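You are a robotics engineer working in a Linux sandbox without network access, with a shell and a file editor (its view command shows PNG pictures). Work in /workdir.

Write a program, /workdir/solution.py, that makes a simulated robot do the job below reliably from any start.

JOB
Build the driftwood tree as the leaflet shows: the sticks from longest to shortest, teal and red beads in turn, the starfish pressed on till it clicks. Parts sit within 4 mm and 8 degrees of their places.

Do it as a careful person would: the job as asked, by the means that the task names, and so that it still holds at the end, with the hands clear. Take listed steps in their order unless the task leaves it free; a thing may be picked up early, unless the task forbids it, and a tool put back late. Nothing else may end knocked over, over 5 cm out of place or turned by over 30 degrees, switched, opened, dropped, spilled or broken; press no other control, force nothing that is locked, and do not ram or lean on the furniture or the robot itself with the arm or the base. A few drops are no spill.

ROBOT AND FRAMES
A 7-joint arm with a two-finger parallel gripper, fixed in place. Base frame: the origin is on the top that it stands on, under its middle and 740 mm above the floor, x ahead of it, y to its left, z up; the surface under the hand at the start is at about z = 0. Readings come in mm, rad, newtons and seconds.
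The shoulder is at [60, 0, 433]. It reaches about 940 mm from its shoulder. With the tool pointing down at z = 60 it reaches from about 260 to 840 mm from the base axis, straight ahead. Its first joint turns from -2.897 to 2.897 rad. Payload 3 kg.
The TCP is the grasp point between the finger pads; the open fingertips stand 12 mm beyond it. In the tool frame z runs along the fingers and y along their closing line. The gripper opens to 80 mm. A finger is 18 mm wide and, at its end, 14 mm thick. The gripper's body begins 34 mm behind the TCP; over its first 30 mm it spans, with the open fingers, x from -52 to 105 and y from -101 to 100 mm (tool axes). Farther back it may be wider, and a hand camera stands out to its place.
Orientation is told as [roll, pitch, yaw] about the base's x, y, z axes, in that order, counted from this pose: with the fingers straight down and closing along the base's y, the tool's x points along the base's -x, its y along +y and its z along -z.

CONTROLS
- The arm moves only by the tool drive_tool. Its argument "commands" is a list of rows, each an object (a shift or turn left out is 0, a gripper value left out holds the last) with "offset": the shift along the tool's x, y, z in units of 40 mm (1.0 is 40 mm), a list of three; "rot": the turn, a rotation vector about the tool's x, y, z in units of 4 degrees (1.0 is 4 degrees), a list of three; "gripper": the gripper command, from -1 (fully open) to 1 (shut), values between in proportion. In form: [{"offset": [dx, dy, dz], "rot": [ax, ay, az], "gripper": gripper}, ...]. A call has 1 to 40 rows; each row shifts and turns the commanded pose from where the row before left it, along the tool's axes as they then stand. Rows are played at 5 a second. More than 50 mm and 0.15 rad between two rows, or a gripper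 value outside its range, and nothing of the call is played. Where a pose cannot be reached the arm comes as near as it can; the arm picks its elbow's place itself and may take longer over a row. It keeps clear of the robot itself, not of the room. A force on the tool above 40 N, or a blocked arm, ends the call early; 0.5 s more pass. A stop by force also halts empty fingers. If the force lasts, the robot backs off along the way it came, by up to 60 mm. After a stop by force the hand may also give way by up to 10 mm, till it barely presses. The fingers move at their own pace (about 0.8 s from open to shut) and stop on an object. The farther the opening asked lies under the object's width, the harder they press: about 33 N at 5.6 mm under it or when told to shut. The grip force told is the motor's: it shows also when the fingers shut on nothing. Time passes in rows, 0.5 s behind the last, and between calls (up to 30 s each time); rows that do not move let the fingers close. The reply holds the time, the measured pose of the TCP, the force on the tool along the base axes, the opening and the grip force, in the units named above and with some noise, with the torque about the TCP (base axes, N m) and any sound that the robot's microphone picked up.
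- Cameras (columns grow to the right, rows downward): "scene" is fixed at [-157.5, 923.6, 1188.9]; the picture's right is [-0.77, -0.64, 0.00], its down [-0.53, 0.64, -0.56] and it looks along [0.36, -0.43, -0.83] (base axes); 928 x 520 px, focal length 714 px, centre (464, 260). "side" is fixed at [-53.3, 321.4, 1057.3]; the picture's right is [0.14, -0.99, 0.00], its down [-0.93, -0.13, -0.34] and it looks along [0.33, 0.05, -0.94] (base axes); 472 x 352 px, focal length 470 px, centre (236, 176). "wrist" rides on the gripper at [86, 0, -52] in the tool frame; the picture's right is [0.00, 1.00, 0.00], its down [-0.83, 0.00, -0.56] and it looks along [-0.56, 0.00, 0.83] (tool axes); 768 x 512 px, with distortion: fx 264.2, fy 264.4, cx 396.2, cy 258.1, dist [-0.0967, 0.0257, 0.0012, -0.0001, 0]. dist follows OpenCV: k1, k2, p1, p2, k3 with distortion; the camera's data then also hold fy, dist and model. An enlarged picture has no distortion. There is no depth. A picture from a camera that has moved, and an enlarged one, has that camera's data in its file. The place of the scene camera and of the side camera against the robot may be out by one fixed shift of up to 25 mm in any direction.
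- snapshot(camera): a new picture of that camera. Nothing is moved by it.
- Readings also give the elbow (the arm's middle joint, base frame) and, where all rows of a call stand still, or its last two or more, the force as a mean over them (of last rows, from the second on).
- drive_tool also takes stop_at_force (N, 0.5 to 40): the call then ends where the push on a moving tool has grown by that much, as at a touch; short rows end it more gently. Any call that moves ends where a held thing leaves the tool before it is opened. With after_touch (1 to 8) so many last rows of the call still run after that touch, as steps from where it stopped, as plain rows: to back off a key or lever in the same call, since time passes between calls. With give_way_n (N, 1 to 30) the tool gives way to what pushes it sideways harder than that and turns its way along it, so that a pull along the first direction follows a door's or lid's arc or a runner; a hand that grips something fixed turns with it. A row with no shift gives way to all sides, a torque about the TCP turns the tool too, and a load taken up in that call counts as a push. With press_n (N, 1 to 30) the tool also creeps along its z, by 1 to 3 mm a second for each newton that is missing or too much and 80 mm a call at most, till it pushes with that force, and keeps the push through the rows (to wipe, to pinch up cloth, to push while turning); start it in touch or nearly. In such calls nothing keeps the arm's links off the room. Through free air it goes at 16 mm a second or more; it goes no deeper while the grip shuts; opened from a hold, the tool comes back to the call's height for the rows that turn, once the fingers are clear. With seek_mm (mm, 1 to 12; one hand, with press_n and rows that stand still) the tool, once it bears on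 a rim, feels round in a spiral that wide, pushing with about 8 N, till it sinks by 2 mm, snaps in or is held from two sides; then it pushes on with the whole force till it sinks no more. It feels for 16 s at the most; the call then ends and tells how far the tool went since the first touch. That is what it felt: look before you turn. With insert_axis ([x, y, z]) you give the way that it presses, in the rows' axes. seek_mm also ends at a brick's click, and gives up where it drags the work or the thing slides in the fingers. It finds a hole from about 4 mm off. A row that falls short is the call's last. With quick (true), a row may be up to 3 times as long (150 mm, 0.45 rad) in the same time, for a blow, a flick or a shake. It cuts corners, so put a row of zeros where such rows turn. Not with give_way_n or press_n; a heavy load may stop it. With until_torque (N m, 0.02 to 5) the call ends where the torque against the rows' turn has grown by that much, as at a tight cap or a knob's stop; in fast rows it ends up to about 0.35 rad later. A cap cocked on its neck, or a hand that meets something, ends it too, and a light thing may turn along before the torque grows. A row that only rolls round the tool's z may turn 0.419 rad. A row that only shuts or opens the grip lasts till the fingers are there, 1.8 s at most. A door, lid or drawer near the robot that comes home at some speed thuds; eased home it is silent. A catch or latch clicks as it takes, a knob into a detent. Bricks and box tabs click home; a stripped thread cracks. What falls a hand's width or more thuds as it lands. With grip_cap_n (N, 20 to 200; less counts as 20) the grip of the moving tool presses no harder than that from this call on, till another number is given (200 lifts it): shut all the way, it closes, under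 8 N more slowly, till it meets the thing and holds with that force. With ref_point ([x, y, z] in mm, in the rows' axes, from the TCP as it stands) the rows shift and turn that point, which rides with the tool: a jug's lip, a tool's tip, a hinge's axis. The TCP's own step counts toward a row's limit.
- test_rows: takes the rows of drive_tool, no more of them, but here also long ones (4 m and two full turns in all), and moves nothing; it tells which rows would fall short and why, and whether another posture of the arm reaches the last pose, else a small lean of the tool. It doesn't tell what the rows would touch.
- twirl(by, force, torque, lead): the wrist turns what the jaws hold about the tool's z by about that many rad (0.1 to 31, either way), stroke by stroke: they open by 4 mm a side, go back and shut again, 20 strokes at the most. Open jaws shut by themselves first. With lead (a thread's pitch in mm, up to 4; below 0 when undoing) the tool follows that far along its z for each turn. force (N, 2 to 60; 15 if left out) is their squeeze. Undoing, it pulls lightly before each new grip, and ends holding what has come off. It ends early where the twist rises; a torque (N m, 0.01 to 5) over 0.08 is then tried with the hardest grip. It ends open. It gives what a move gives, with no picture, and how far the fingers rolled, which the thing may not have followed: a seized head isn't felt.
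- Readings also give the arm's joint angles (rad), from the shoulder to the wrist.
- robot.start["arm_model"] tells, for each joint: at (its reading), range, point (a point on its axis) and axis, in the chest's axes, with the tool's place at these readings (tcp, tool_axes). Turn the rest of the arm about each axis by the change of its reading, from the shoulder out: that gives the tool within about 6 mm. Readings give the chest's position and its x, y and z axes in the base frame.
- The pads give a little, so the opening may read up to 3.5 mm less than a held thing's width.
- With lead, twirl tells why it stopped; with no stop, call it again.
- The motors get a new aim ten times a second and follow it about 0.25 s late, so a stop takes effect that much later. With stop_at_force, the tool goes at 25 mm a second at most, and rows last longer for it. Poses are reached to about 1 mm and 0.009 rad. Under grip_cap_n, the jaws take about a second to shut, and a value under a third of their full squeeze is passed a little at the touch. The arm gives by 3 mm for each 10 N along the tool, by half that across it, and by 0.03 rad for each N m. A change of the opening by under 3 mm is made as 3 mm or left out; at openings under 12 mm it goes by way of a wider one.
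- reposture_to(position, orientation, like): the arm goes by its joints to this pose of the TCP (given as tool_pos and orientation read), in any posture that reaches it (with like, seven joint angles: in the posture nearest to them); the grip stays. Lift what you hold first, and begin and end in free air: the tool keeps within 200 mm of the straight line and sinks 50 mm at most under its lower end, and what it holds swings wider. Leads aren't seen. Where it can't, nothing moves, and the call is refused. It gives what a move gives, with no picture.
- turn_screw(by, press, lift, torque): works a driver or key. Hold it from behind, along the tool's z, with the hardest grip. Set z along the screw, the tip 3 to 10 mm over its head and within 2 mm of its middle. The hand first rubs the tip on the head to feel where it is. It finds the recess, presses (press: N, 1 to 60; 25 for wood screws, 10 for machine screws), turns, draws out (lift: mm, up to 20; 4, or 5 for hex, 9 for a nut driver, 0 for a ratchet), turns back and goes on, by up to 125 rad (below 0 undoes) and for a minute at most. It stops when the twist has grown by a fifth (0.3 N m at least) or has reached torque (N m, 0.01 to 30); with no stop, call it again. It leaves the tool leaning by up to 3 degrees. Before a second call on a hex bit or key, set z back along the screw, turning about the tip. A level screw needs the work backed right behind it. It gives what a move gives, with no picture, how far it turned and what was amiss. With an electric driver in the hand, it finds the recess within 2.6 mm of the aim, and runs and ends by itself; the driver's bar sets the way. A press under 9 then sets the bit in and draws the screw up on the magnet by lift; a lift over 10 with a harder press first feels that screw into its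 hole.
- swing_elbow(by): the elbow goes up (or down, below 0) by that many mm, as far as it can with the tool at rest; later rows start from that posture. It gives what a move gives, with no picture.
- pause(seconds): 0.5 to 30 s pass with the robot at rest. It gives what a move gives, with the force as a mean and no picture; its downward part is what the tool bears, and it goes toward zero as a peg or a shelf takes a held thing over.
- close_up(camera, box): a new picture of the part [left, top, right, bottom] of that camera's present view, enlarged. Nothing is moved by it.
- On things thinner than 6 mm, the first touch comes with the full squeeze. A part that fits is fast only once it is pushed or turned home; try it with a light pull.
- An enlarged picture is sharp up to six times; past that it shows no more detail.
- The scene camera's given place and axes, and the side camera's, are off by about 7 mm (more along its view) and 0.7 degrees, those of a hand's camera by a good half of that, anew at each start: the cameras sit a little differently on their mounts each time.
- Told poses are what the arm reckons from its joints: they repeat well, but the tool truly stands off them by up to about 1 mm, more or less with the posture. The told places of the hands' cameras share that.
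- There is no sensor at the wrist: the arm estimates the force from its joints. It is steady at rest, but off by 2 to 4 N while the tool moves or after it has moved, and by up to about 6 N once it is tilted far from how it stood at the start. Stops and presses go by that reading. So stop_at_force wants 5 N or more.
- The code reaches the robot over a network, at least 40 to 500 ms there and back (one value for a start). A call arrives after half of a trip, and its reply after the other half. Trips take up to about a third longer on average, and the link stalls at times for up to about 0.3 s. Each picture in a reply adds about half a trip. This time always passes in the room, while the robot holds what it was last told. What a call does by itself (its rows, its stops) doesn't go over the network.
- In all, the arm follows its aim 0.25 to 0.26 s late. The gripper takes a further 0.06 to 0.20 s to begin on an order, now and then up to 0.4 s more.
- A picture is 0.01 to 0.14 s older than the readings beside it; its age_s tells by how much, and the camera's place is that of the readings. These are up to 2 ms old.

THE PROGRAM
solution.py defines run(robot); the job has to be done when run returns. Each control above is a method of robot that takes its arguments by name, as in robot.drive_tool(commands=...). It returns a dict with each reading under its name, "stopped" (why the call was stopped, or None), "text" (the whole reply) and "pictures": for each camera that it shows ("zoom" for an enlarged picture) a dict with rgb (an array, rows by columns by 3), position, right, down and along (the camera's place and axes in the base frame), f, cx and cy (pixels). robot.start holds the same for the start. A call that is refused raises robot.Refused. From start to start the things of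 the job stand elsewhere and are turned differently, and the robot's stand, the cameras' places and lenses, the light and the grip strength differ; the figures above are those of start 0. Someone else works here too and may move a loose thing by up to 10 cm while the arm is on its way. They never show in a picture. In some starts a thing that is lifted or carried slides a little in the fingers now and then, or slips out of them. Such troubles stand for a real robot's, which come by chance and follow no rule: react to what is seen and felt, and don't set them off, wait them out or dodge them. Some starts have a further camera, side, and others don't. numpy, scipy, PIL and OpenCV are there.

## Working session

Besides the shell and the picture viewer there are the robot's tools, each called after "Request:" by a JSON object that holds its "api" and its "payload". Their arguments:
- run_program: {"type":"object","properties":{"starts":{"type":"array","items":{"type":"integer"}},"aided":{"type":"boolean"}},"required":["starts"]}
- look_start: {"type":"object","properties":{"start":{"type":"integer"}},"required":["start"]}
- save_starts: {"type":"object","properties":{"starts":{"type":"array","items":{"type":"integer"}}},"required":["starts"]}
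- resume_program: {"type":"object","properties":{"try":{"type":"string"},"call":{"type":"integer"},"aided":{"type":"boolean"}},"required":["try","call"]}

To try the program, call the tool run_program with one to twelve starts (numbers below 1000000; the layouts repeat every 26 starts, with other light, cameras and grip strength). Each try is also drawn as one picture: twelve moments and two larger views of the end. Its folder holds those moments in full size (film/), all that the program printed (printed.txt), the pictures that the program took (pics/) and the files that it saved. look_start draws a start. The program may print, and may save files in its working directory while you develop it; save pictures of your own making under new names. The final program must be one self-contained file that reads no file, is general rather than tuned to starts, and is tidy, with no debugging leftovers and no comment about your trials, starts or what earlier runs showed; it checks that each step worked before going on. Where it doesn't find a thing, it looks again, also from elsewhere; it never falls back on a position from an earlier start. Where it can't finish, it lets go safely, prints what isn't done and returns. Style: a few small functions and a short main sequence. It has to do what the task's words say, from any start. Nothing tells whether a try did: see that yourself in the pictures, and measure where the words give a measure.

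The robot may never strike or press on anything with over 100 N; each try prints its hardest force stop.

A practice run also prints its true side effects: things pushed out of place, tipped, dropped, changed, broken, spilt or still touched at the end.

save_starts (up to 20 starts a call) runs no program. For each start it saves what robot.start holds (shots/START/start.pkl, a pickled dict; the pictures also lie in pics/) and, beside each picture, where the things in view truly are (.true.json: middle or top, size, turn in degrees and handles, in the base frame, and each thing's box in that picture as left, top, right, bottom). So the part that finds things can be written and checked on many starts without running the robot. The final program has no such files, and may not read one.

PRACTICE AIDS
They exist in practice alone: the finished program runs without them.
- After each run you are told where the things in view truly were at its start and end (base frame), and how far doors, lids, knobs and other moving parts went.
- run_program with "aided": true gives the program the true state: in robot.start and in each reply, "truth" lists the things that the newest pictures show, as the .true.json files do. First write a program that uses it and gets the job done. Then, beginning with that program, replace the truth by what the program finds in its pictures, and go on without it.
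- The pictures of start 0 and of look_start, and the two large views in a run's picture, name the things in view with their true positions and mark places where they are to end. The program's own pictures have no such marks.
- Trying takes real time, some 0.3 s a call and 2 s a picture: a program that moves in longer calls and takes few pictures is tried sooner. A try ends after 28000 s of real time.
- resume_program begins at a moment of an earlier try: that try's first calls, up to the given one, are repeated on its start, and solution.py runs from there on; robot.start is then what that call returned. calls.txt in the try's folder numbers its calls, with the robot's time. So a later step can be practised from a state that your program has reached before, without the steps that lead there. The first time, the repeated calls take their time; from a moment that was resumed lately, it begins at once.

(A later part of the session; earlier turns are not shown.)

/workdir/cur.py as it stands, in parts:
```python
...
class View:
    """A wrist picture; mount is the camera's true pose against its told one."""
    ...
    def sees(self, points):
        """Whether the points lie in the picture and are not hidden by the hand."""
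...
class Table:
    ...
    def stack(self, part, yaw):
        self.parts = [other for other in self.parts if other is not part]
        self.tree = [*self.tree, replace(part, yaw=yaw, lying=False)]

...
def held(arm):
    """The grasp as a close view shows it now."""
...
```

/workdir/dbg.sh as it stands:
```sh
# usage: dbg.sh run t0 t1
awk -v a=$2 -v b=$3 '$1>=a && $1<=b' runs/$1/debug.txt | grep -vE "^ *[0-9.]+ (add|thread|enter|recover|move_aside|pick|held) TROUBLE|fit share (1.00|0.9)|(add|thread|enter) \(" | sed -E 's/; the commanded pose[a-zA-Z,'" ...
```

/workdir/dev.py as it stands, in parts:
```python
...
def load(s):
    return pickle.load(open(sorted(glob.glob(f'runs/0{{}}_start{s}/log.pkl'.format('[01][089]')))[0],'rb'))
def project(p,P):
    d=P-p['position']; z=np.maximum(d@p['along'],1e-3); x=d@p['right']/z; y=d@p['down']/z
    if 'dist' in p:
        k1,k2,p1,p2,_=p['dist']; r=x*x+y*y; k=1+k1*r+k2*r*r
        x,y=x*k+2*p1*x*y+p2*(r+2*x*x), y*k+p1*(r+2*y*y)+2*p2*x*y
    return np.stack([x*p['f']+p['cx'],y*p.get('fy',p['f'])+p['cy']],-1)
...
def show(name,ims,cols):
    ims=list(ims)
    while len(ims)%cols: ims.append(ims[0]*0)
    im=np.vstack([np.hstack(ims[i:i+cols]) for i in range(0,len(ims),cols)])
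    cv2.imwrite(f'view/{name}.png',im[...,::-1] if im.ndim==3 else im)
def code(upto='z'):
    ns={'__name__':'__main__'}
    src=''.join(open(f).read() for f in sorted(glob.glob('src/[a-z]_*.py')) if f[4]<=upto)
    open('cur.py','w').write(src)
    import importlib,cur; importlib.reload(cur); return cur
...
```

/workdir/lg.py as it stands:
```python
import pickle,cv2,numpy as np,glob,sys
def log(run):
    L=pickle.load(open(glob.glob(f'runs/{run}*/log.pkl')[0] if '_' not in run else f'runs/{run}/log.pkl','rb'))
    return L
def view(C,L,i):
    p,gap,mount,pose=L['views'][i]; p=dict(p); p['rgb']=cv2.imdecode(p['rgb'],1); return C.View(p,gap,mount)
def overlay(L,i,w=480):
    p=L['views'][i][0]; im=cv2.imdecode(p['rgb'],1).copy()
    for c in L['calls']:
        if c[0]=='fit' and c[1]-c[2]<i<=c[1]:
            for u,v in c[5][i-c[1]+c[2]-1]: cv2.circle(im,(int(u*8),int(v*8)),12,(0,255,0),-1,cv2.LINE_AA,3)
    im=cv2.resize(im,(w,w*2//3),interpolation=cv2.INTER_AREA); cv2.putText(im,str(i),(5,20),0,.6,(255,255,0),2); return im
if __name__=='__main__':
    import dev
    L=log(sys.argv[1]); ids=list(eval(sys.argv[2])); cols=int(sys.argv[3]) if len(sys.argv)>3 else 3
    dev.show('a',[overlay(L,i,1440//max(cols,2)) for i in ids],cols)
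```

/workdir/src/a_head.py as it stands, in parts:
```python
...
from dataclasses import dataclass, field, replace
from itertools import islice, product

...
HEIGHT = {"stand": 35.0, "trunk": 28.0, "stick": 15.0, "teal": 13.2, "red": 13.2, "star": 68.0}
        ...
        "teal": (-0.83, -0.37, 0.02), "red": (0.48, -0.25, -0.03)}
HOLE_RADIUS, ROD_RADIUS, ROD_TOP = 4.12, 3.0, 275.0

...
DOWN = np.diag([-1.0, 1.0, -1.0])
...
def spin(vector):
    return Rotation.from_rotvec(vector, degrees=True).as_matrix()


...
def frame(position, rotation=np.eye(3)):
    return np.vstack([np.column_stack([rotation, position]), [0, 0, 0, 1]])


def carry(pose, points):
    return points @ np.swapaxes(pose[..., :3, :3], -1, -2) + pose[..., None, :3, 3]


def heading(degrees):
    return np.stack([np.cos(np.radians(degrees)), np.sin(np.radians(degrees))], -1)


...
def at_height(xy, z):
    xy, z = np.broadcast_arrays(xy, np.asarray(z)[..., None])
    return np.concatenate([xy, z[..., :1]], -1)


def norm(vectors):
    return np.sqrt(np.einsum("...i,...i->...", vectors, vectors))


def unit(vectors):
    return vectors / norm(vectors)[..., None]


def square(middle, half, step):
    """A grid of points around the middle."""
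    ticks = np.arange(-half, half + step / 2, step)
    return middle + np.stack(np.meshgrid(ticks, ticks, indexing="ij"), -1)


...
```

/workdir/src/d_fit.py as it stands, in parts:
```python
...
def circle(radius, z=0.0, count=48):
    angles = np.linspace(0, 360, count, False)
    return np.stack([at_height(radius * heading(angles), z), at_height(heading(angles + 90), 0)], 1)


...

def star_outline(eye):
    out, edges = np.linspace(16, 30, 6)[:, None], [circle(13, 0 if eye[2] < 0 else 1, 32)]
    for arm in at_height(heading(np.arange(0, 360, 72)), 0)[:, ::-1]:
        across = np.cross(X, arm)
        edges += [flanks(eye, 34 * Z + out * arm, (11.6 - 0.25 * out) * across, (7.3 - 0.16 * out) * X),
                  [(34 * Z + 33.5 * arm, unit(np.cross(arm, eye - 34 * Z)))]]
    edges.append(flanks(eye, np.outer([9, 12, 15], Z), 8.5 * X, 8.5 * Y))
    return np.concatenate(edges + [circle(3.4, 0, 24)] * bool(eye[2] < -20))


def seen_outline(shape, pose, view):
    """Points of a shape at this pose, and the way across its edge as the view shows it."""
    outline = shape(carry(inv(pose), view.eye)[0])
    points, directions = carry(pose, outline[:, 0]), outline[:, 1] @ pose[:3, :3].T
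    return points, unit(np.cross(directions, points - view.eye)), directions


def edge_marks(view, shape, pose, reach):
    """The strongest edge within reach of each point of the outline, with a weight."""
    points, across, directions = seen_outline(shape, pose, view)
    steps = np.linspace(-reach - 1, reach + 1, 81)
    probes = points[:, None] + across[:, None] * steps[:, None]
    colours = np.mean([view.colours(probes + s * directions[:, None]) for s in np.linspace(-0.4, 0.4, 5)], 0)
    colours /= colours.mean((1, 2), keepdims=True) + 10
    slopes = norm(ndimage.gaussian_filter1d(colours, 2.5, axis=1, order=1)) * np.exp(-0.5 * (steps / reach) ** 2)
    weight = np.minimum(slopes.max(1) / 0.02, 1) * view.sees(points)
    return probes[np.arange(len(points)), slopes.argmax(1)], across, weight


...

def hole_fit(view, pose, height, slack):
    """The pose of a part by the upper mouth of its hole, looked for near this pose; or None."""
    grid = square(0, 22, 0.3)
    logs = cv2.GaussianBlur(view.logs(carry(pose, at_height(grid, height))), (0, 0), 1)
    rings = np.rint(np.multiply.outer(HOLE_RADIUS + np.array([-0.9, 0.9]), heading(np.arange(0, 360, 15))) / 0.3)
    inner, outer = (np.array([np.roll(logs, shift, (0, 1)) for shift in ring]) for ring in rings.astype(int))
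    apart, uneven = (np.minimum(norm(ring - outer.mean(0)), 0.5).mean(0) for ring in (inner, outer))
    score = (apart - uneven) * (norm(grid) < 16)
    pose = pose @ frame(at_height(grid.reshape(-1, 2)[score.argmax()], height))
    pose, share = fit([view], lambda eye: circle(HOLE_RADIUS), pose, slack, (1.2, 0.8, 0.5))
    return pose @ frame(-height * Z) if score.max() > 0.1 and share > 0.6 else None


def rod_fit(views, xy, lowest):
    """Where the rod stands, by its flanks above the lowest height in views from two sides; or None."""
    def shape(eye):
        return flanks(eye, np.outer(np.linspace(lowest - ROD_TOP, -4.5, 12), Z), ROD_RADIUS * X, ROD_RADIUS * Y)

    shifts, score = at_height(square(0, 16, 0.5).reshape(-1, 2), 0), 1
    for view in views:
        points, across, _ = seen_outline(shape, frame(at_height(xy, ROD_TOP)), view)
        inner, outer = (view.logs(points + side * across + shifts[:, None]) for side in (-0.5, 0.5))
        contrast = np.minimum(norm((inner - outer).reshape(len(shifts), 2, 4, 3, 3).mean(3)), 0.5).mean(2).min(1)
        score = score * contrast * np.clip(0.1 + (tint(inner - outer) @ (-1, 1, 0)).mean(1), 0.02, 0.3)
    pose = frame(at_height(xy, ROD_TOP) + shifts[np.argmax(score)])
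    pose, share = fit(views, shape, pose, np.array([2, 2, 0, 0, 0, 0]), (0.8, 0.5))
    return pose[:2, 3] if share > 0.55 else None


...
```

Request:
{"api": "run_program", "payload": {"starts": [0,5], "aided": true}}

```text
start 0: the program ran to its end; ended at 1372 s after 810 calls; force stops 0; side effects: none; picture: runs/015_start0/film.png
truly, at the start (base frame, mm): stone tree stand middle [310.0, 330.0, 137.0], turned -90.0 degrees; trunk piece middle [200.0, 174.0, 14.0], turned 134.0 degrees; driftwood stick middle [225.0, 441.0, 8.0], turned 6.0 degrees; teal bead middle [482.0, 114.0, 7.0], turned 163.0 degrees; driftwood stick middle [221.0, 90.0, 8.0], turned 2.0 degrees; red bead middle [386.0, 72.0, 7.0], turned 54.0 degrees; driftwood stick middle [386.0, 585.0, 8.0], turned -103.0 degrees; teal bead middle [78.0, 322.0, 7.0], turned -129.0 degrees; driftwood stick middle [424.0, 357.0, 8.0], turned 91.0 degrees; red bead middle [444.0, 169.0, 7.0], turned -34.0 degrees; driftwood stick middle [287.0, -14.0, 8.0], turned 8.0 degrees; teal bead middle [282.0, 161.0, 7.0], turned -1.0 degrees; driftwood stick middle [217.0, 636.0, 8.0], turned -60.0 degrees; red bead middle [190.0, 341.0, 7.0], turned -151.0 degrees; driftwood stick middle [484.0, -38.0, 8.0], turned -74.0 degrees; teal bead middle [375.0, 158.0, 7.0], turned 121.0 degrees
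truly, at the end (base frame, mm): stone tree stand middle [310.0, 330.0, 137.0], turned -90.0 degrees; trunk piece middle [310.0, 331.0, 49.0], turned -165.0 degrees; driftwood stick middle [309.0, 330.0, 70.0], turned -119.0 degrees; teal bead middle [310.0, 329.0, 195.0], turned -53.0 degrees; driftwood stick middle [310.0, 331.0, 98.0], turned 84.0 degrees; red bead middle [310.0, 330.0, 223.0], turned 99.0 degrees; driftwood stick middle [310.0, 331.0, 126.0], turned 41.0 degrees; teal bead middle [310.0, 331.0, 84.0], turned -149.0 degrees; driftwood stick middle [310.0, 330.0, 154.0], turned -106.0 degrees; red bead middle [309.0, 329.0, 168.0], turned -18.0 degrees; driftwood stick middle [309.0, 329.0, 182.0], turned 40.0 degrees; teal bead middle [311.0, 330.0, 251.0], turned 85.0 degrees; driftwood stick middle [310.0, 330.0, 209.0], turned -102.0 degrees; red bead middle [311.0, 329.0, 112.0], turned 113.0 degrees; driftwood stick middle [310.0, 330.0, 237.0], turned 54.0 degrees; teal bead middle [309.0, 329.0, 140.0], turned -144.0 degrees
Trying again: the teal has slipped.
Trying again: the teal has slipped.
Trying again: the teal has slipped.
The tree is built.
on rod 15 top [245.0, 258.0] fan errors [-1  1 -1  1  0  3 -3] tilt 0

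start 5: the program ran to its end; ended at 5530 s after 2018 calls; force stops 0; side effects: none; picture: runs/015_start5/film.png
truly, at the start (base frame, mm): stone tree stand middle [367.0, 182.0, 137.0], turned -56.0 degrees; trunk piece middle [410.0, 41.0, 14.0], turned 108.0 degrees; driftwood stick middle [626.0, 173.0, 8.0], turned -43.0 degrees; teal bead middle [376.0, -49.0, 7.0], turned 163.0 degrees; driftwood stick middle [308.0, -142.0, 8.0], turned -41.0 degrees; red bead middle [294.0, 43.0, 7.0], turned -106.0 degrees; driftwood stick middle [669.0, 355.0, 8.0], turned -65.0 degrees; teal bead middle [241.0, -288.0, 7.0], turned 56.0 degrees; driftwood stick middle [561.0, -2.0, 8.0], turned -174.0 degrees; red bead middle [340.0, 19.0, 7.0], turned -5.0 degrees; driftwood stick middle [362.0, -358.0, 8.0], turned 27.0 degrees; teal bead middle [503.0, 206.0, 7.0], turned -146.0 degrees; driftwood stick middle [756.0, 134.0, 8.0], turned -28.0 degrees; red bead middle [596.0, 124.0, 7.0], turned -166.0 degrees; driftwood stick middle [193.0, -136.0, 8.0], turned 43.0 degrees; teal bead middle [276.0, -29.0, 7.0], turned 119.0 degrees
truly, at the end (base frame, mm): stone tree stand middle [367.0, 182.0, 137.0], turned -56.0 degrees; trunk piece middle [367.0, 182.0, 49.0], turned -164.0 degrees; driftwood stick middle [367.0, 181.0, 70.0], turned -60.0 degrees; teal bead middle [376.0, -49.0, 7.0], turned 163.0 degrees; driftwood stick middle [367.0, 181.0, 98.0], turned -36.0 degrees; red bead middle [574.0, 287.0, 7.0], turned 7.0 degrees; driftwood stick middle [368.0, 182.0, 126.0], turned -79.0 degrees; teal bead middle [241.0, -288.0, 7.0], turned 56.0 degrees; driftwood stick middle [367.0, 181.0, 154.0], turned 134.0 degrees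; red bead middle [367.0, 182.0, 168.0], turned 152.0 degrees; driftwood stick middle [357.0, -351.0, 13.0], turned -137.0 degrees; teal bead middle [368.0, 181.0, 84.0], turned -146.0 degrees; driftwood stick middle [756.0, 134.0, 8.0], turned -28.0 degrees; red bead middle [368.0, 181.0, 112.0], turned -151.0 degrees; driftwood stick middle [533.0, 77.0, 8.0], turned 7.0 degrees; teal bead middle [367.0, 181.0, 140.0], turned 164.0 degrees
Trying again: the arm was stopped: stopped in row 4: the held thing left the tool; the commanded pose is now the measured one.
Trying again: the stick has slipped.
Trying again: the red has slipped.
Trying again: the arm was stopped: stopped in row 16: the held thing left the tool; the commanded pose is now the measured one.
Trying again: the stick has slipped.
Trying again: the arm was stopped: stopped in row 8: the held thing left the tool; the commanded pose is now the measured one.
Trying again: the hand cannot get at the stick.
Trying again: the hand cannot get at the stick.
Trying again: the hand cannot get at the stick.
Trying again: the hand cannot get at the stick.
Trying again: the hand cannot get at the stick.
Trying again: the hand cannot get at the stick.
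Trying again: the hand cannot get at the stick.
Trying again: the hand cannot get at the stick.
Trying again: the hand cannot get at the stick.
Trying again: the hand cannot get at the stick.
Trying again: the hand cannot get at the stick.
Trying again: the hand cannot get at the stick.
Trying again: the hand cannot get at the stick.
Trying again: the hand cannot get at the stick.
Trying again: the hand cannot get at the stick.
Trying again: the hand cannot get at the stick.
Trying again: the hand cannot get at the stick.
Trying again: the hand cannot get at the stick.
Not done: stick 138, teal, stick 108, red, stick 78, teal, star, the starfish's click
on rod 9 top [161.0, 174.0] fan errors [-2  1 -1  1] tilt 0
```

```bash
cd /workdir; sh dbg.sh 015_start5 0 1500 175 | grep -vE "fit share|look_at|joints|rod_fit|height|sits \(\) -> True" | sed -E 's/, \(<pose.*//; s/first_reachable \(\) ->/FR/' | cut -c1-130 | head -130
```

```text
   90.0 true_mount () -> <pose [-3.  -1.   7.9] [ 179. -180.]> [v 13]
   90.0 star_in () -> <star [ 446. -157.] 130> [v 13]
   90.0 stock True <stand [370.2 180.2] 0> <trunk [410.1  39.8] 0> <stick258 [624.5 171.9] -42> <teal [275.7 -29.3] 0> <stick228 [
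   90.0 survey () -> True [v 13]
   90.0 best_direction () -> 120 [v 13]
  135.2 FR (<trunk [410.1  39.5] 300>, <grasp at [ 0.   0.  16.7] rv [ 0. 42.  0.] w 31.0>
  139.7 measured <trunk [409.2  41.3] 300> [v 15]
  149.4    reply stopped in row 4: the held thing left the tool[409.9, 39.0, 62.1] [-1.9, 2.1, -0.4] 0.0 []
  151.1 LOST <trunk [409.8  39.5] 0> <pose [409.8  39.3  62. ] [-67.  42.]>
  157.5 recover (<trunk [407.5  42.1] 0>) -> None [v 16]
  162.6 FR (<trunk [407.9  42.1] 300>, <grasp at [ 0.   0.  16.7] rv [ 0. 42.  0.] w 31.0>
  166.6 measured <trunk [407.1  43. ] 300> [v 18]
  177.8 pick True [v 18]
  184.8 held <grasp at [ 0.2  0.3 17.4] rv [-0.  41.7  0.1] w 29.6> [v 19]
  188.7 held <grasp at [ 0.2  0.4 16.9] rv [-0.  41.7  0.1] w 29.6> [v 22]
  202.7    reply None thud [365.6, 181.0, 184.0] [-2.8, 3.2, 0.3] 43.8 []
  230.0 FR (<stick78 [ 192.5 -136.7] 46>, <grasp at [-0.   0.  16.8] rv [ 0. 35.  0.] w 28.0>
  234.9 measured <stick78 [ 191.5 -136.8] 46> [v 25]
  247.5 pick True [v 25]
  254.3 FR (<stick78 [532.  76.] 9>, <grasp at [-0.3  0.6 16.7] rv [-0.2 34.7 -0. ] w 26.1>
  260.6    reply stopped in row 4: touch[532.1, 76.5, 19.6] [-1.2, 3.0, 1.4] 26.1 []
  260.6 touch_down () -> True [v 25]
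  266.1 put_down () -> None [v 25]
  266.1 move_aside (<stick78 [532.  76.] 9>) -> None [v 25]
  279.7 star_in () -> <star [ 443. -158.] 130> [v 26]
  288.8 FR (<star [ 443. -158.] 310>, <grasp at [-0.  0. 46.] rv [0. 0. 0.] w 64.0>
  292.6 measured <star [ 446.5 -159.9] -53> [v 27]
  306.3 pick True [v 27]
  308.6 FR (<star [500. -88.] -11>, <grasp at [ 0.7 -0.4 45.4] rv [-0.2 -0.2 -0. ] w 62.1>
  316.0    reply stopped in row 6: touch[500.5, -88.3, 45.3] [-1.3, 1.2, -0.7] 62.1 []
  316.0 touch_down () -> True [v 27]
  320.8 put_down () -> None [v 27]
  320.8 move_aside (<star [500. -88.] -11>) -> None [v 27]
  344.0 FR (<stick258 [625.1 172.2] 318>, <grasp at [38.   0.  16.8] rv [ 0. 35.  0.] w 28.0>
  348.7 measured <stick258 [624.5 173.1] 318> [v 29]
  360.4 pick True [v 29]
  363.2 held <grasp at [37.7  0.3 16.8] rv [ 0.3 34.7  0.2] w 24.6> [v 30]
  367.0 held <grasp at [37.7 -0.4 17.1] rv [ 0.3 34.7  0.2] w 24.6> [v 33]
  386.4 FR (<stick258 [ 210. -192.] -52>, <grasp at [38.1  0.6 16.9] rv [ 0.3 34.7  0.2] w 24.6>
  393.3    reply stopped in row 7: touch[233.4, -221.7, 16.4] [-2.5, 2.4, 3.0] 24.6 []
  393.3 touch_down () -> True [v 34]
  399.0 put_down () -> None [v 34]
  402.5 recover (<stick258 [ 210.4 -193.1] 129>) -> None [v 35]
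  415.9 FR (<stick258 [ 209.9 -193.1] 309>, <grasp at [63.   0.  16.8] rv [ 0. 35.  0.] w 28.0>
  420.3 measured <stick258 [ 209.9 -192.1] 309> [v 37]
  430.7 pick True [v 37]
  438.3 held <grasp at [63.  -1.  18.1] rv [-0.1 34.9  0.1] w 24.4> [v 38]
  441.8 held <grasp at [63.  -1.6 17.9] rv [-0.1 34.9  0.1] w 24.4> [v 41]
  449.7 held <grasp at [62.9 -0.6 18. ] rv [-0.1 34.9  0.1] w 24.4> [v 42]
  474.4 FR (<teal [501.7 205.3] 30>, <grasp at [ 0.   0.  16.7] rv [ 0. 42.  0.] w 22.0>
  478.9 measured <teal [501.4 204.5] 30> [v 45]
  489.7 pick True [v 45]
  491.6 held <grasp at [-0.8  0.6 17.1] rv [-0.1 42.2  0. ] w 20.9> [v 46]
  495.4 held <grasp at [-0.4  0.1 16.9] rv [-0.1 42.2  0. ] w 20.9> [v 49]
  537.1 FR (<stick228 [ 307.1 -142.9] 318>, <grasp at [63.   0.  16.8] rv [ 0. 35.  0.] w 28.0>
  541.5 measured <stick228 [ 306.6 -141.9] 318> [v 52]
  552.4 pick True [v 52]
  558.6 held <grasp at [62.8  0.7 17.5] rv [ 0.  35.   0.3] w 22.3> [v 53]
  562.2 held <grasp at [62.7  0.2 17.5] rv [ 0.  35.   0.3] w 22.3> [v 56]
  569.0 held <grasp at [62.8  0.6 17.8] rv [ 0.  35.   0.3] w 22.3> [v 57]
  594.3 FR (<red [293.5  42.4] 285>, <grasp at [ 0.   0.  16.7] rv [ 0. 42.  0.] w 22.0>
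  599.0 measured <red [293.   43.7] 285> [v 60]
  611.1 pick True [v 60]
  625.4 FR (<red [572. 286.] 29>, <grasp at [ 0.  -0.2 16.2] rv [-0.5 42.4 -0.2] w 20.0>
  631.9    reply stopped in row 5: touch[573.1, 286.2, 18.0] [-2.4, 3.3, 1.9] 20.0 []
  631.9 touch_down () -> True [v 61]
  636.9 put_down () -> None [v 61]
  641.7 recover (<red [574.2 286.2] 0>) -> None [v 62]
  656.0 FR (<red [339.7  18.6] 255>, <grasp at [ 0.   0.  16.7] rv [ 0. 42.  0.] w 22.0>
  660.5 measured <red [339.7  20. ] 255> [v 64]
  672.1    reply stopped in row 16: the held thing left the tool[409.7, 23.9, 306.8] [-1.5, 1.2, -1.7] 0.0 []
  673.8 LOST <red [409.8  24. ] 0> <pose [409.8  23.9 306.6] [-109.   42.]>
  679.5 recover (<red [408.7  22.3] 0>) -> None [v 65]
  688.5 FR (<red [594.9 123.6] 15>, <grasp at [ 0.   0.  16.7] rv [ 0. 42.  0.] w 22.0>
  692.8 measured <red [594.6 123.2] 15> [v 67]
  701.5 pick True [v 67]
  705.1 held <grasp at [-0.4  0.3 16.1] rv [ 0.  41.9  0.2] w 21.2> [v 68]
  708.7 held <grasp at [-0.2  0.2 16.2] rv [ 0.  41.9  0.2] w 21.2> [v 71]
  742.4 FR (<stick198 [669.1 353.7] 116>, <grasp at [38.   0.  16.8] rv [ 0. 35.  0.] w 28.0>
  746.9 measured <stick198 [669.8 354. ] 116> [v 74]
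  756.9 pick True [v 74]
  759.9 held <grasp at [38.5  0.1 17.2] rv [ 0.  35.1  0.2] w 23.8> [v 75]
  763.4 held <grasp at [38.2  0.2 18.7] rv [ 0.  35.1  0.2] w 23.8> [v 78]
  768.3 held <grasp at [38.6 -0.2 17.6] rv [ 0.  35.1  0.2] w 23.8> [v 79]
  790.2 FR (<teal [275.7 -29.2] 345>, <grasp at [ 0.   0.  16.7] rv [ 0. 42.  0.] w 22.0>
  794.8 measured <teal [274.9 -28.9] 345> [v 82]
  805.9 pick True [v 82]
  810.7 held <grasp at [ 0.2  0.4 17. ] rv [-0.3 42.4 -0.1] w 21.2> [v 83]
  814.3 held <grasp at [-0.2 -0.4 16.7] rv [-0.3 42.4 -0.1] w 21.2> [v 86]
  853.8 FR (<stick168 [560.3  -2.5] 5>, <grasp at [-25.    0.   16.5] rv [ 0. 25.  0.] w 28.0>
  858.3 measured <stick168 [558.9  -2.7] 5> [v 89]
  867.4 pick True [v 89]
  872.8 held <grasp at [-25.9   0.1  16.7] rv [ 0.  24.9 -0.2] w 23.8> [v 90]
  876.7 held <grasp at [-25.5  -0.5  16.7] rv [ 0.  24.9 -0.2] w 23.8> [v 93]
  881.8 held <grasp at [-25.4   0.3  16.9] rv [ 0.  24.9 -0.2] w 23.8> [v 94]
  897.1 FR (<red [408.4  22.3] 300>, <grasp at [ 0.   0.  16.7] rv [ 0. 42.  0.] w 22.0>
  901.6 measured <red [407.8  23.1] 300> [v 97]
  910.6 pick True [v 97]
  915.5 held <grasp at [-0.1  0.2 17. ] rv [-0. 42. -0.] w 21.2> [v 98]
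  919.2 held <grasp at [-0.3  0.  17.4] rv [-0. 42. -0.] w 21.2> [v 101]
  964.2 FR (<stick138 [ 360.5 -357.4] -150>, <grasp at [14.   0.  16.8] rv [ 0. 35.  0.] w 28.0>
  968.6 measured <stick138 [ 361.8 -356.5] -150> [v 104]
  980.4 pick True [v 104]
 1009.8 FR (<stick138 [ 320. -384.] -56>, <grasp at [14.1  0.2 16.1] rv [-0.1 34.9  0.2] w 25.8>
 1016.5    reply stopped in row 6: touch[328.9, -395.4, 16.8] [-0.8, 2.9, 3.1] 25.5 []
 1016.5 touch_down () -> True [v 105]
 1021.5 put_down () -> None [v 105]
 1025.0 recover (<stick138 [ 320.3 -384.6] 125>) -> None [v 106]
 1035.2 FR (<stick138 [ 320.2 -384.3] 305>, <grasp at [14.   0.  16.8] rv [ 0. 35.  0.] w 28.0>
 1039.5 measured <stick138 [ 320.1 -383.7] 305> [v 108]
 1049.4    reply stopped in row 8: the held thing left the tool[328.4, -395.5, 158.8] [-2.0, 1.5, 1.9] 0.0 []
 1051.1 LOST <stick138 [ 319.8 -383.7] 125> <pose [ 328.5 -395.5  158.8] [ 1. 35.]>
 1145.2 star_in () -> <star [497. -88.] 170> [v 123]
 1145.2 stock False <stand [ 509.8 -254.6] 0> <teal [375.4 -49.9] 0> <stick108 [754.5 133.2] -32> <red [573.7 286.2] 0> <stick78 [
 1247.4 star_in () -> <star [497. -88.] 170> [v 135]
 1247.4 stock True <stand [372.  179.7] 0> <stick138 [ 265.1 -514.4] -10> <teal [375.5 -50. ] 0> <stick108 [754.9 133.2] -32> <red
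 1247.4 survey () -> True [v 135]
 1247.4 recover (<stick138 [ 319.8 -383.7] 125>) -> None [v 135]
 1279.8 FR None [v 136]
 1279.8 pick False [v 136]
 1282.0 FR None [v 137]
 1282.0 pick False [v 137]
 1282.0 FR None [v 137]
 1282.0 slide_out TROUBLE the hand cannot get at the stick
 1374.9 star_in () -> <star [497. -88.] 170> [v 152]
 1374.9 stock False <stand [ 509.4 -253.7] 0> <teal [375.4 -49.9] 0> <stick108 [754.5 133.3] -32> <red [573.7 286.2] 0> <stick78 [
 1478.8 star_in () -> <star [497. -88.] 170> [v 164]
 1478.8 stock True <stand [373.1 179.8] 0> <stick138 [ 265.1 -514.3] -11> <teal [375.6 -49.9] 0> <stick108 [754.9 133.3] -33> <red
 1478.8 survey () -> True [v 164]
 1478.8 recover (<stick138 [ 265.1 -514.4] -10>) -> None [v 164]
```

View /workdir/runs/015_start0/film.png

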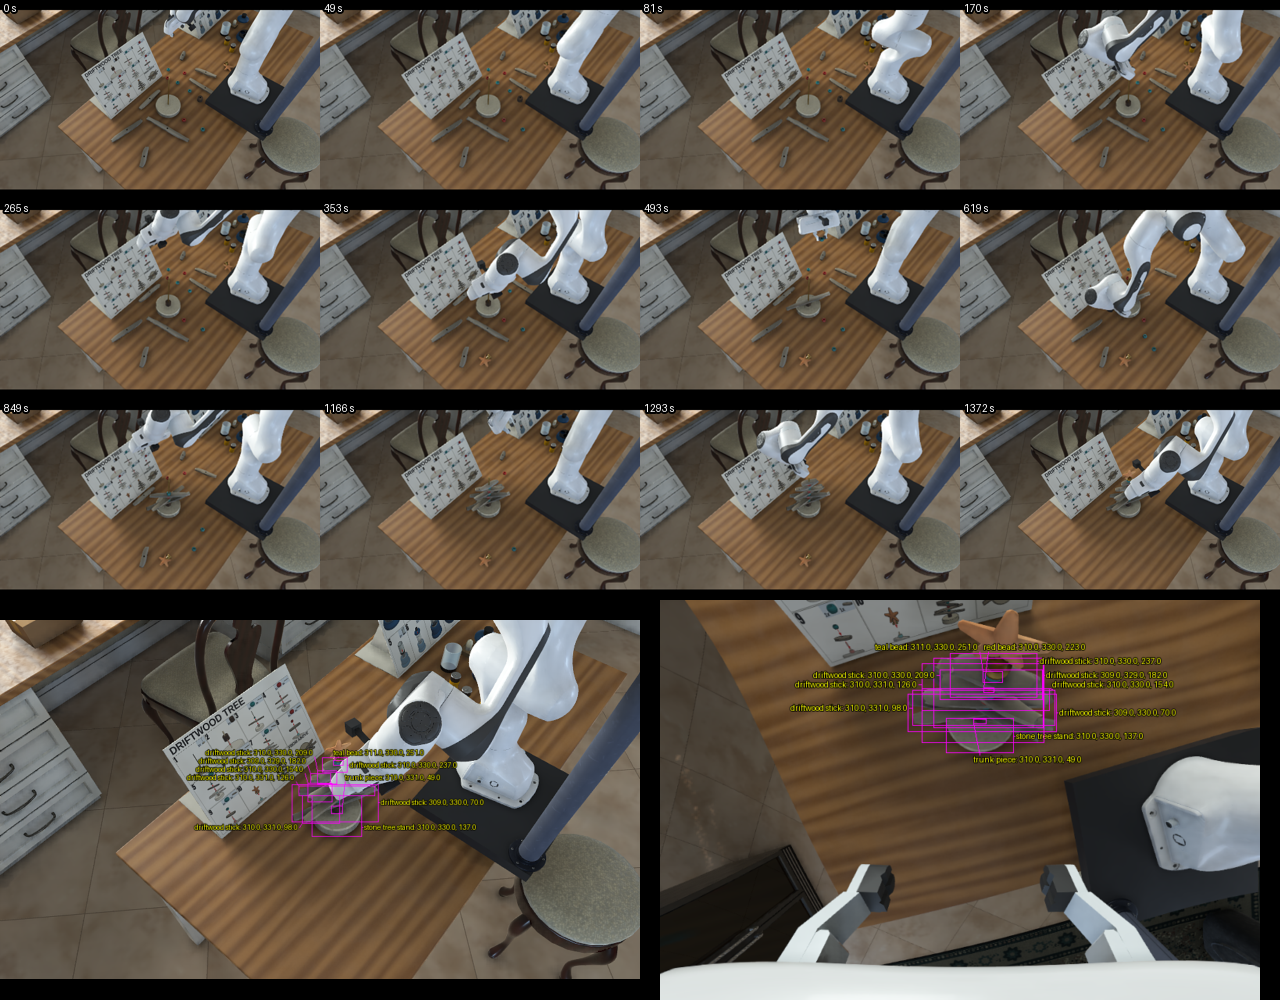

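```bash
cd /workdir && grep -B3 "held TROUBLE" runs/015_start0/debug.txt | cut -c1-150; grep -B2 "held TROUBLE" runs/015_start5/debug.txt | cut -c1-150; python3 - <<'E'
import lg,dev,cv2,numpy as np,re
ims=[]
for run in ('015_start0','015_start5'):
    L=lg.log(run); txt=open(f'runs/{run}/debug.txt').read().split('\n')
    for k,l in enumerate(txt):
        if 'held TROUBLE' in l:
            v=max(int(x) for x in re.findall(r'view (\d+)','\n'.join(txt[:k])))+1
            ims.append(lg.overlay(L,v,360))
            T=L['truth'][v]; T=T['things'] if isinstance(T,dict) else T
            print(run,v,np.round(L['views'][v][3][:3,3]),[(t['name'],t['centre'],t['tilt']) for t in T if t['centre'][2]>250])
ims+= [lg.overlay(L,110,360),lg.overlay(L,136,360)]
dev.show('a',ims,4)
print([t for t in L['end'] if t['size'][0]==138])
E
```

```text
  439.5 held () -> <grasp at [ 1.1 -0.2 17.6] rv [-0.  42.1  0. ] w 20.5> [0.2s, view 40]
  444.9    reply stopped in row 4: the force on the tool changed by as much as was asked; the commanded pose now lies on the row's line, as far along 
  445.7    fit share 0.69 shift [ 1.2   2.21 -8.27] turn [0. 0. 0.]
  445.7 held TROUBLE the teal has slipped
--
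  487.8    joints [ 0.08 -0.   -0.07 -0.01  0.06  0.03 -0.04]
  492.6 pick (<teal [375.  157.2] 0>) -> True [0.3s, view 44]
  497.0    fit share 1.00 shift [-0.46 -0.56  2.18] turn [0. 0. 0.]
  497.0 held TROUBLE the teal has slipped
--
  749.0    joints [ 0.1  -0.01 -0.09 -0.01  0.07  0.05 -0.03]
  753.9 pick (<teal [482.3 113.9] 0>) -> True [0.3s, view 77]
  763.8    fit share 0.90 shift [ 0.07 -0.21 -0.22] turn [0. 0. 0.]
  763.8 held TROUBLE the teal has slipped
  367.0 held () -> <grasp at [37.7 -0.4 17.1] rv [ 0.3 34.7  0.2] w 24.6> [0.1s, view 33]
  374.7    fit share 0.81 shift [  0.2   -0.27 -14.43] turn [0. 0. 0.]
  374.7 held TROUBLE the stick has slipped
--
  611.1 pick (<red [293.5  42.4] 0>) -> True [0.9s, view 60]
  619.5    fit share 0.72 shift [ 1.42  1.1  -2.82] turn [0. 0. 0.]
  619.5 held TROUBLE the red has slipped
--
  980.4 pick (<stick138 [ 360.5 -357.4] -150>) -> True [0.3s, view 104]
  998.3    fit share 0.60 shift [-0.42  1.2  -5.55] turn [0. 0. 0.]
  998.3 held TROUBLE the stick has slipped
015_start0 41 [311. 332. 304.] [('teal bead', [312.0, 333.0, 293.0], 18)]
015_start0 45 [310. 330. 365.] [('teal bead', [309.0, 327.0, 355.0], 6)]
015_start0 78 [310. 330. 365.] [('teal bead', [309.0, 329.0, 353.0], 13)]
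015_start5 34 [387. 150. 284.] [('driftwood stick', [368.0, 182.0, 275.0], 0)]
015_start5 61 [366. 181. 365.] [('red bead', [368.0, 183.0, 354.0], 2)]
015_start5 105 [364. 195. 365.] [('driftwood stick', [366.0, 182.0, 356.0], 0)]
[{'name': 'driftwood stick', 'centre': [357.0, -351.0, 13.0], 'size': [138.0, 29.0, 15.0], 'yaw': -137.0, 'tilt': 90, 'foot_top_z': [-5.0, 31.0]}]
```

View /workdir/view/a.png

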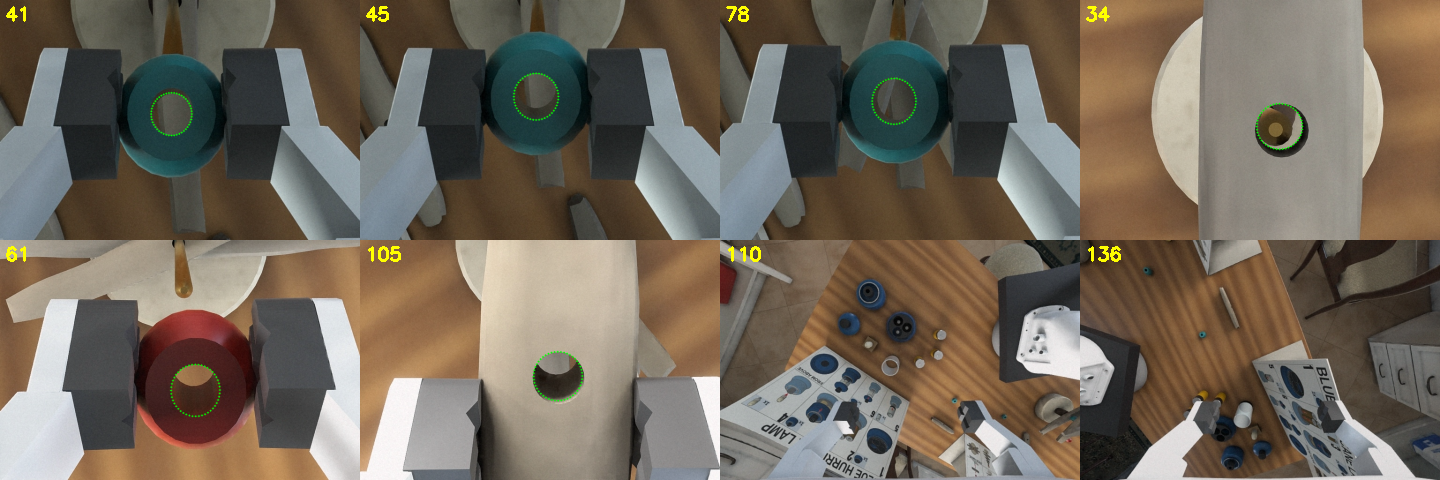

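```bash
cd /workdir && grep -E "rod_fit|press|snap" runs/015_start0/debug.txt | tail -9 | cut -c1-140; grep -E "height" runs/015_start[05]/debug.txt | awk '{print $(NF-2)}' | tr '\n' ' '; python3 - <<'E'
import lg,dev,cv2,numpy as np,re
L=lg.log('015_start0'); txt=open('runs/015_start0/debug.txt').read()
v=int(re.findall(r'rod_fit.*view (\d+)',txt)[-1])
m=[int(x) for x in re.findall(r'measured.*view (\d+)',txt)]
h=[int(x) for x in re.findall(r'held \(.*view (\d+)',txt)]
print(v,m,h)
dev.show('a',[lg.overlay(L,i,480) for i in (v,m[0],h[0],m[-2],h[-4],h[-6])],3)
E
```

```text
 1244.8 rod_fit () -> [309.35 330.21] [0.2s, view 138]
 1292.4 rod_fit () -> [309.19 329.78] [0.2s, view 145]
 1347.0 rod_fit () -> [308.47 329.94] [0.2s, view 152]
 1356.2    press [314.9, 327.3, 286.2] [2.0, -0.4, 6.1] [-0.35, -0.15, 0.16] 285.59999999999997 283.1255712105689
 1357.0    press [314.9, 327.3, 286.0] [2.1, -0.9, 12.3] [-0.39, -0.12, 0.19] 284.99999999999994 283.1255712105689
 1357.8    press [314.9, 327.4, 286.0] [1.9, -1.5, 15.6] [-0.4, -0.1, 0.18] 284.3999999999999 283.1255712105689
 1358.5    reply None snap [315.1, 327.4, 284.9] [3.1, 0.8, 18.7] 36.5 []
 1358.5    press [315.1, 327.4, 284.9] [3.1, 0.8, 18.7] [-0.33, -0.08, 0.3] 283.7999999999999 283.1255712105689
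 1358.5 press_home () -> True [0.0s, view 153]
-0.2 -0.4 -0.4 -0.4 -0.4 0.1 -0.2 0.1 -0.5 -0.4 0.1 -0.6 -0.1 -0.1 -0.2 -0.2 -0.2 -0.9 -0.8 -0.5 -0.4 -0.8 -0.6 -1.2 -0.4 -0.4 -0.9 -1.6 -1.6 -0.8 -0.8 -0.9 -0.8 -0.7 152 [15, 25, 27, 35, 44, 48, 55, 63, 70, 77, 81, 92, 100, 107, 114, 121, 128, 135, 142, 149] [16, 19, 28, 31, 32, 36, 39, 40, 49, 52, 56, 59, 60, 64, 67, 71, 74, 82, 85, 93, 96, 97, 101, 104, 108, 111, 115, 118, 122, 125, 129, 132, 136, 139, 143, 146, 150, 153]
```

View /workdir/view/a.png

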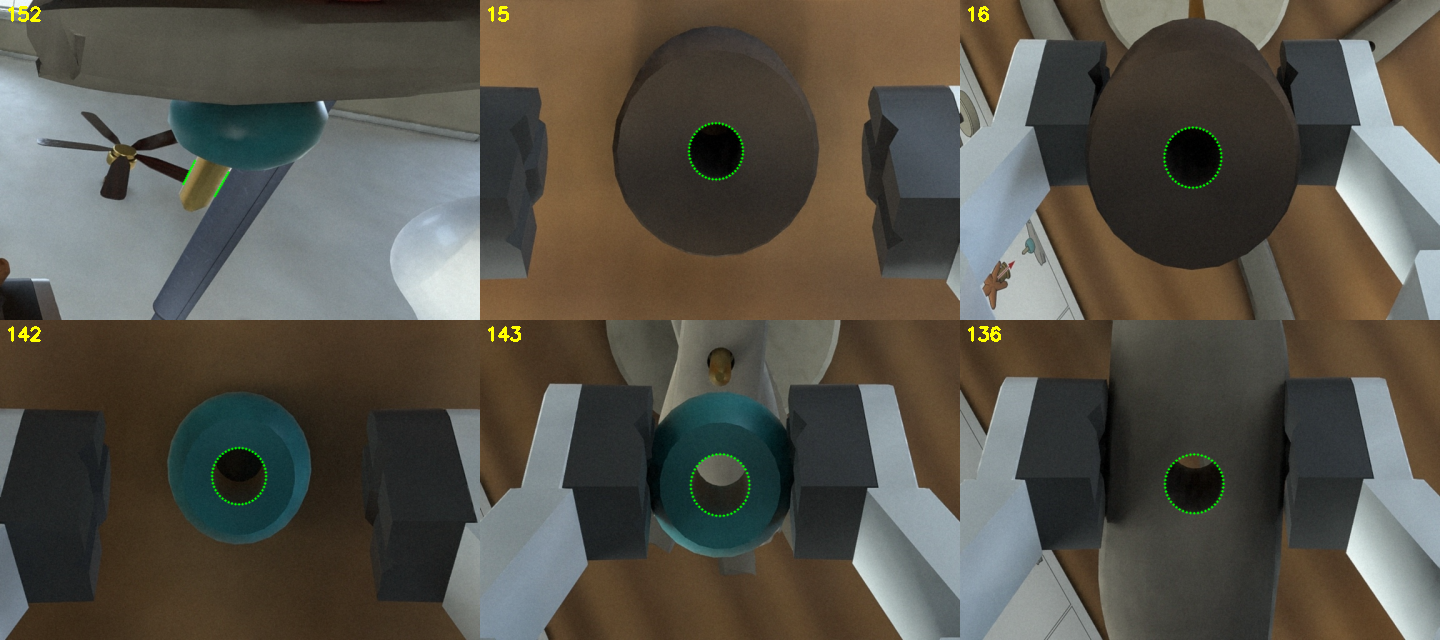

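```bash
cd /workdir && cat > heldset.py <<'E'
import lg,dev,cv2,numpy as np,re,pickle,sys,glob
C=dev.code(); out=[]
for d in sorted(glob.glob(sys.argv[1])):
    run=d[5:]
    try: L=lg.log(run)
    except Exception: continue
    lines=open(d+'/debug.txt').read().split('\n'); g=None; last=0; n=0
    for l in lines:
        m=re.search(r'first_reachable \(\) -> \(<([a-z]+)\d* .*?<grasp at \[(.*?)\] rv \[(.*?)\]',l)
        if m: g=(m[1],np.array(m[2].split(),float),np.array(m[3].split(),float))
        if re.match(r' *[\d.]+ pick .*True',l): picked=g; n=0
        v=re.search(r'view (\d+)\]',l)
        if re.match(r' *[\d.]+ held ',l) and picked[0]!='star':
            i=int(v[1]) if v else last+1
            tool=C.frame(picked[1],C.DOWN@C.spin(picked[2])); pose=L['views'][i][3]
            T=L.get('truth',{}).get(i) or []
            t=[t for t in T if t['centre'][2]>262]
            out.append((run,i,picked[0],n,L['views'][i],pose@np.linalg.inv(tool),t[0] if t else None,picked[2][1])); n+=1; last=i
        if v: last=int(v[1])
pickle.dump(out,open('view/held.pkl','wb')); print(len(out))
E
python3 heldset.py 'runs/01[35]_*'
python3 - <<'E'
def sub(f,a,b,n=1):
    f='/workdir/'+f; s=open(f).read(); assert s.count(a)>=1,(f,a); open(f,'w').write(s.replace(a,b) if n==0 else s.replace(a,b,n))
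f='src/d_fit.py'
sub(f,'def star_outline(eye):','''def round_outline(kind, eye):
    """The nearer mouth of the hole, and of a bead or the trunk also the silhouette."""
    edges = [circle(HOLE_RADIUS, HEIGHT[kind] * (eye[2] > 0))] * (not 0 < eye[2] < HEIGHT[kind])
    if kind in PROFILE:
        points = np.concatenate([circle(radius, z, 72)[:, 0] for radius, z in PROFILE[kind]])
        ray = unit(HEIGHT[kind] / 2 * Z - eye)
        side = unit(np.cross(ray, Z))
        normals = heading(np.arange(3, 360, 7.5)) @ (side, np.cross(ray, side))
        outmost = ((points - eye) @ normals.T / ((points - eye) @ ray)[:, None]).argmax(0)
        edges.append(np.stack([points[outmost], np.cross(ray, normals)], 1))
    return np.concatenate(edges)


def star_outline(eye):''')
sub('src/a_head.py','HOLE_RADIUS, ROD','''BEAD = (8.4, 0), (10.3, 3.1), (11, 6.6), (10.3, 10.1), (8.4, 13.2)
PROFILE = {"trunk": ((15.3, 0), (15.3, 28)), "teal": BEAD, "red": BEAD}
HOLE_RADIUS, ROD''')
sub(f,'''    slopes = norm(ndimage.gaussian_filter1d(colours, 2.5, axis=1, order=1)) * np.exp(-0.5 * (steps / reach) ** 2)
    weight = np.minimum(slopes.max(1) / 0.02, 1) * view.sees(points)
    return probes[np.arange(len(points)), slopes.argmax(1)], across, weight''','''    slopes = norm(ndimage.gaussian_filter1d(colours, 2.5, axis=1, order=1)) / 0.02
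    slopes = np.tanh(slopes) * (slopes == ndimage.maximum_filter1d(slopes, 7, axis=1)) * np.exp(-0.5 * (steps / reach) ** 2)
    return probes[np.arange(len(points)), slopes.argmax(1)], across, slopes.max(1) * view.sees(points)''')
s=open('/workdir/'+f).read(); a=s.index('def hole_fit'); b=s.index('def rod_fit')
s=s[:a]+'''def hole_fit(view, kind, pose, slack):
    """The pose of a part, looked for near this pose by the upper mouth of its hole; or None."""
    grid = square(0, 22, 0.25)
    logs = cv2.GaussianBlur(view.logs(carry(pose, at_height(grid, HEIGHT[kind]))), (0, 0), 0.7)
    rings = np.multiply.outer(HOLE_RADIUS + np.array([-0.5, 0.5, 1.2]), heading(np.arange(0, 360, 15)))
    inner, *outer = (np.array([np.roll(logs, shift, (0, 1)) for shift in ring]) for ring in np.rint(rings * 4).astype(int))
    apart, *uneven = (np.minimum(norm(ring - outer[1].mean(0)), 0.3).mean(0) for ring in (inner, *outer))
    score = (apart - sum(uneven) / 2) * (norm(grid) < 16)
    pose = pose @ frame(at_height(grid.reshape(-1, 2)[score.argmax()], 0))
    pose, share = fit([view], partial(round_outline, kind), pose, slack, (1.5, 0.8, 0.5) if kind in PROFILE else (0.5, 0.4))
    return pose if score.max() > 0.06 and share > 0.4 else None


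'''+s[b:]
open('/workdir/'+f,'w').write(s)
sub('src/a_head.py','from itertools','from functools import partial\nfrom itertools')
E
cat > t5.py <<'E'
import os; os.environ['OMP_NUM_THREADS']='1'
import dev,pickle,numpy as np,sys,cv2
from multiprocessing import Pool
cv2.setNumThreads(1)
C=dev.code(); H=pickle.load(open('view/held.pkl','rb'))
_fit=C.fit; S=[]
def fit(*a):
    r=_fit(*a); S[:]=[r]; return r
C.fit=fit
def one(k):
    run,i,kind,n,(p,gap,mount,_),meant,t,tilt=H[k]; p=dict(p); p['rgb']=cv2.imdecode(p['rgb'],1); v=C.View(p,gap,mount)
    r=10*(kind!='stick')
    ok=C.hole_fit(v,kind,meant,np.array([3,3,2,r,r,0])) is not None; pose,share=S[0]
    d=(np.linalg.inv(meant)@pose)[:3,3]; tl=np.degrees(np.arccos(min(pose[2,2],1)))
    mid=C.carry(pose,C.HEIGHT[kind]/2*C.Z)[0]
    im=p['rgb'].copy()
    for u,w in v.project(C.seen_outline(C.partial(C.round_outline,kind),pose,v)[0]): cv2.circle(im,(int(u*8),int(w*8)),16,(0,255,0),-1,cv2.LINE_AA,3)
    im=cv2.resize(im,(360,240),interpolation=cv2.INTER_AREA); cv2.putText(im,str(k),(5,20),0,.6,(255,255,0),2)
    return dict(k=k,run=run,i=i,kind=kind,n=n,ok=ok,share=share,d=d,tilt=tl,true=t and t['tilt'],err=t and mid-t['centre'],im=im,gt=tilt)
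R=Pool(2).map(one,range(len(H)),8)
pickle.dump(R,open('view/heldR.pkl','wb'))
for kind in ('trunk','teal','red','stick'):
    r=[x for x in R if x['kind']==kind]; D=np.array([x['d'] for x in r]); E=np.array([x['err'] for x in r if x['true'] is not None])
    print(kind,len(r),'share',np.round(np.percentile([x['share'] for x in r],[0,5,50]),2),'d med',np.round(np.median(D,0),2),'mad',np.round(np.median(abs(D-np.median(D,0)),0),2),'tilt',np.round(np.percentile([x['tilt'] for x in r],[50,80]),1),'err',np.round(E.mean(0),1),np.round(E.std(0),1))
for x in R:
    if not x['ok'] or np.linalg.norm(x['d'])>2.5 or x['tilt']>5 or (x['true'] or 0)>4: print(x['k'],x['run'],x['i'],x['kind'],x['n'],x['gt'],x['ok'],round(x['share'],2),np.round(x['d'],1),round(x['tilt']),x['true'],None if x['err'] is None else np.round(x['err'],1))
E
python3 t5.py
```

```text
162
trunk 14 share [0.13 0.18 0.71] d med [-0.56 -0.22 -0.1 ] mad [0.51 0.09 0.3 ] tilt [1.4 1.4] err [ 1.6 -0.4  0.6] [3.7 0.5 2. ]
teal 51 share [0.24 0.46 0.58] d med [-1.33  0.01  0.61] mad [1.11 0.22 0.62] tilt [3.4 5.1] err [-1.1 -0.9  0.7] [0.5 0.7 0.9]
red 25 share [0.21 0.46 0.58] d med [-1.01 -0.2   1.06] mad [0.46 0.43 0.4 ] tilt [2.8 3.5] err [-1.8 -1.8  0.7] [2.3 2.9 1. ]
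stick 72 share [0.73 0.85 0.99] d med [-0.08 -0.15  0.  ] mad [0.49 0.3  0.55] tilt [0.3 0.4] err [-0.7 -0.3 -0.4] [0.5 0.5 0.6]
6 013_start0 45 stick 0 35.0 True 0.93 [-0.8 -0.4 -2.7] 0 None None
7 013_start0 48 stick 1 35.0 True 0.89 [-1.9 -0.4 -3.1] 0 None None
23 013_start2 49 red 1 42.0 True 0.56 [-1.9 -1.1  1.3] 2 None None
42 013_start2 119 teal 0 15.0 False 0.24 [-16.3   2.3   5.9] 6 None None
43 013_start2 122 teal 1 15.0 False 0.25 [-17.1   1.8   7.1] 7 None None
56 013_start3 62 teal 0 42.0 True 0.54 [-3.5 -0.2 -1.1] 6 None None
57 013_start3 65 teal 1 42.0 True 0.55 [-3.7 -0.8 -0.4] 6 None None
58 013_start3 66 teal 2 42.0 True 0.59 [-3.8 -0.4 -0.8] 6 None None
59 013_start3 67 teal 3 42.0 True 0.56 [-3.9 -0.   0. ] 5 None None
60 013_start3 68 teal 4 42.0 True 0.58 [-3.9  0.1 -0.8] 4 None None
61 013_start3 69 teal 5 42.0 True 0.58 [-5.   0.1  0. ] 1 None None
62 013_start3 70 teal 6 42.0 True 0.54 [-5.6 -0.2  0.5] 2 None None
63 013_start5 20 trunk 0 42.0 False 0.13 [-14.5   0.1   2.5] 2 None None
76 013_start5 69 teal 1 42.0 True 0.49 [-1.1 -1.4  2.6] 3 None None
90 013_start6 72 teal 0 42.0 True 0.54 [-5.5  0.   1. ] 6 None None
91 013_start6 75 teal 1 42.0 True 0.51 [-2.7  1.  -1.2] 7 None None
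92 013_start6 76 teal 2 42.0 True 0.53 [-2.5 -0.1  0.1] 1 None None
93 013_start6 77 teal 3 42.0 True 0.53 [-2.5  0.   0.3] 1 None None
94 013_start6 78 teal 4 42.0 True 0.56 [-3.  -0.   0.6] 1 None None
95 013_start6 79 teal 5 42.0 True 0.52 [-3.   0.   0.6] 0 None None
102 015_start0 39 teal 1 42.0 True 0.57 [-1.6 -1.8  0.3] 8 19 [-0.7 -3.   2.2]
103 015_start0 40 teal 2 42.0 True 0.51 [-2.   0.9 -0. ] 4 19 [-2.5 -1.9  1. ]
104 015_start0 41 teal 3 42.0 True 0.57 [ 2.4  0.6 -1.5] 13 18 [-0.9 -0.1 -0.8]
105 015_start0 45 teal 0 42.0 True 0.66 [-4.2 -0.1  1.6] 3 6 [-1.  -0.5  1.2]
108 015_start0 56 stick 0 35.0 True 0.89 [-2.2 -0.7 -4.5] 0 4 [-0.5 -0.4 -1.1]
109 015_start0 59 stick 1 35.0 True 0.98 [-2.1 -0.1 -4.6] 1 4 [-0.3 -0.4 -0.7]
110 015_start0 60 stick 2 35.0 True 0.98 [-2.1 -0.5 -4.5] 1 3 [-0.1 -1.3 -0.7]
115 015_start0 78 teal 0 42.0 True 0.6 [-0.5  1.  -2.2] 8 13 [-0.5 -0.2 -0.3]
116 015_start0 82 teal 0 42.0 True 0.65 [-3.7  0.3  2.1] 2 2 [-1.4 -0.3  1.2]
117 015_start0 85 teal 1 42.0 True 0.62 [-3.9  0.5  2.3] 2 2 [-1.3 -0.5  1.7]
121 015_start0 101 red 0 7.0 False 0.21 [-12.9   2.4   2.1] 3 0 [ -8.9 -10.7   1.7]
136 015_start5 22 trunk 1 42.0 False 0.21 [ 7.7 -5.   4.7] 3 0 [ 8.  -0.3  4.1]
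```

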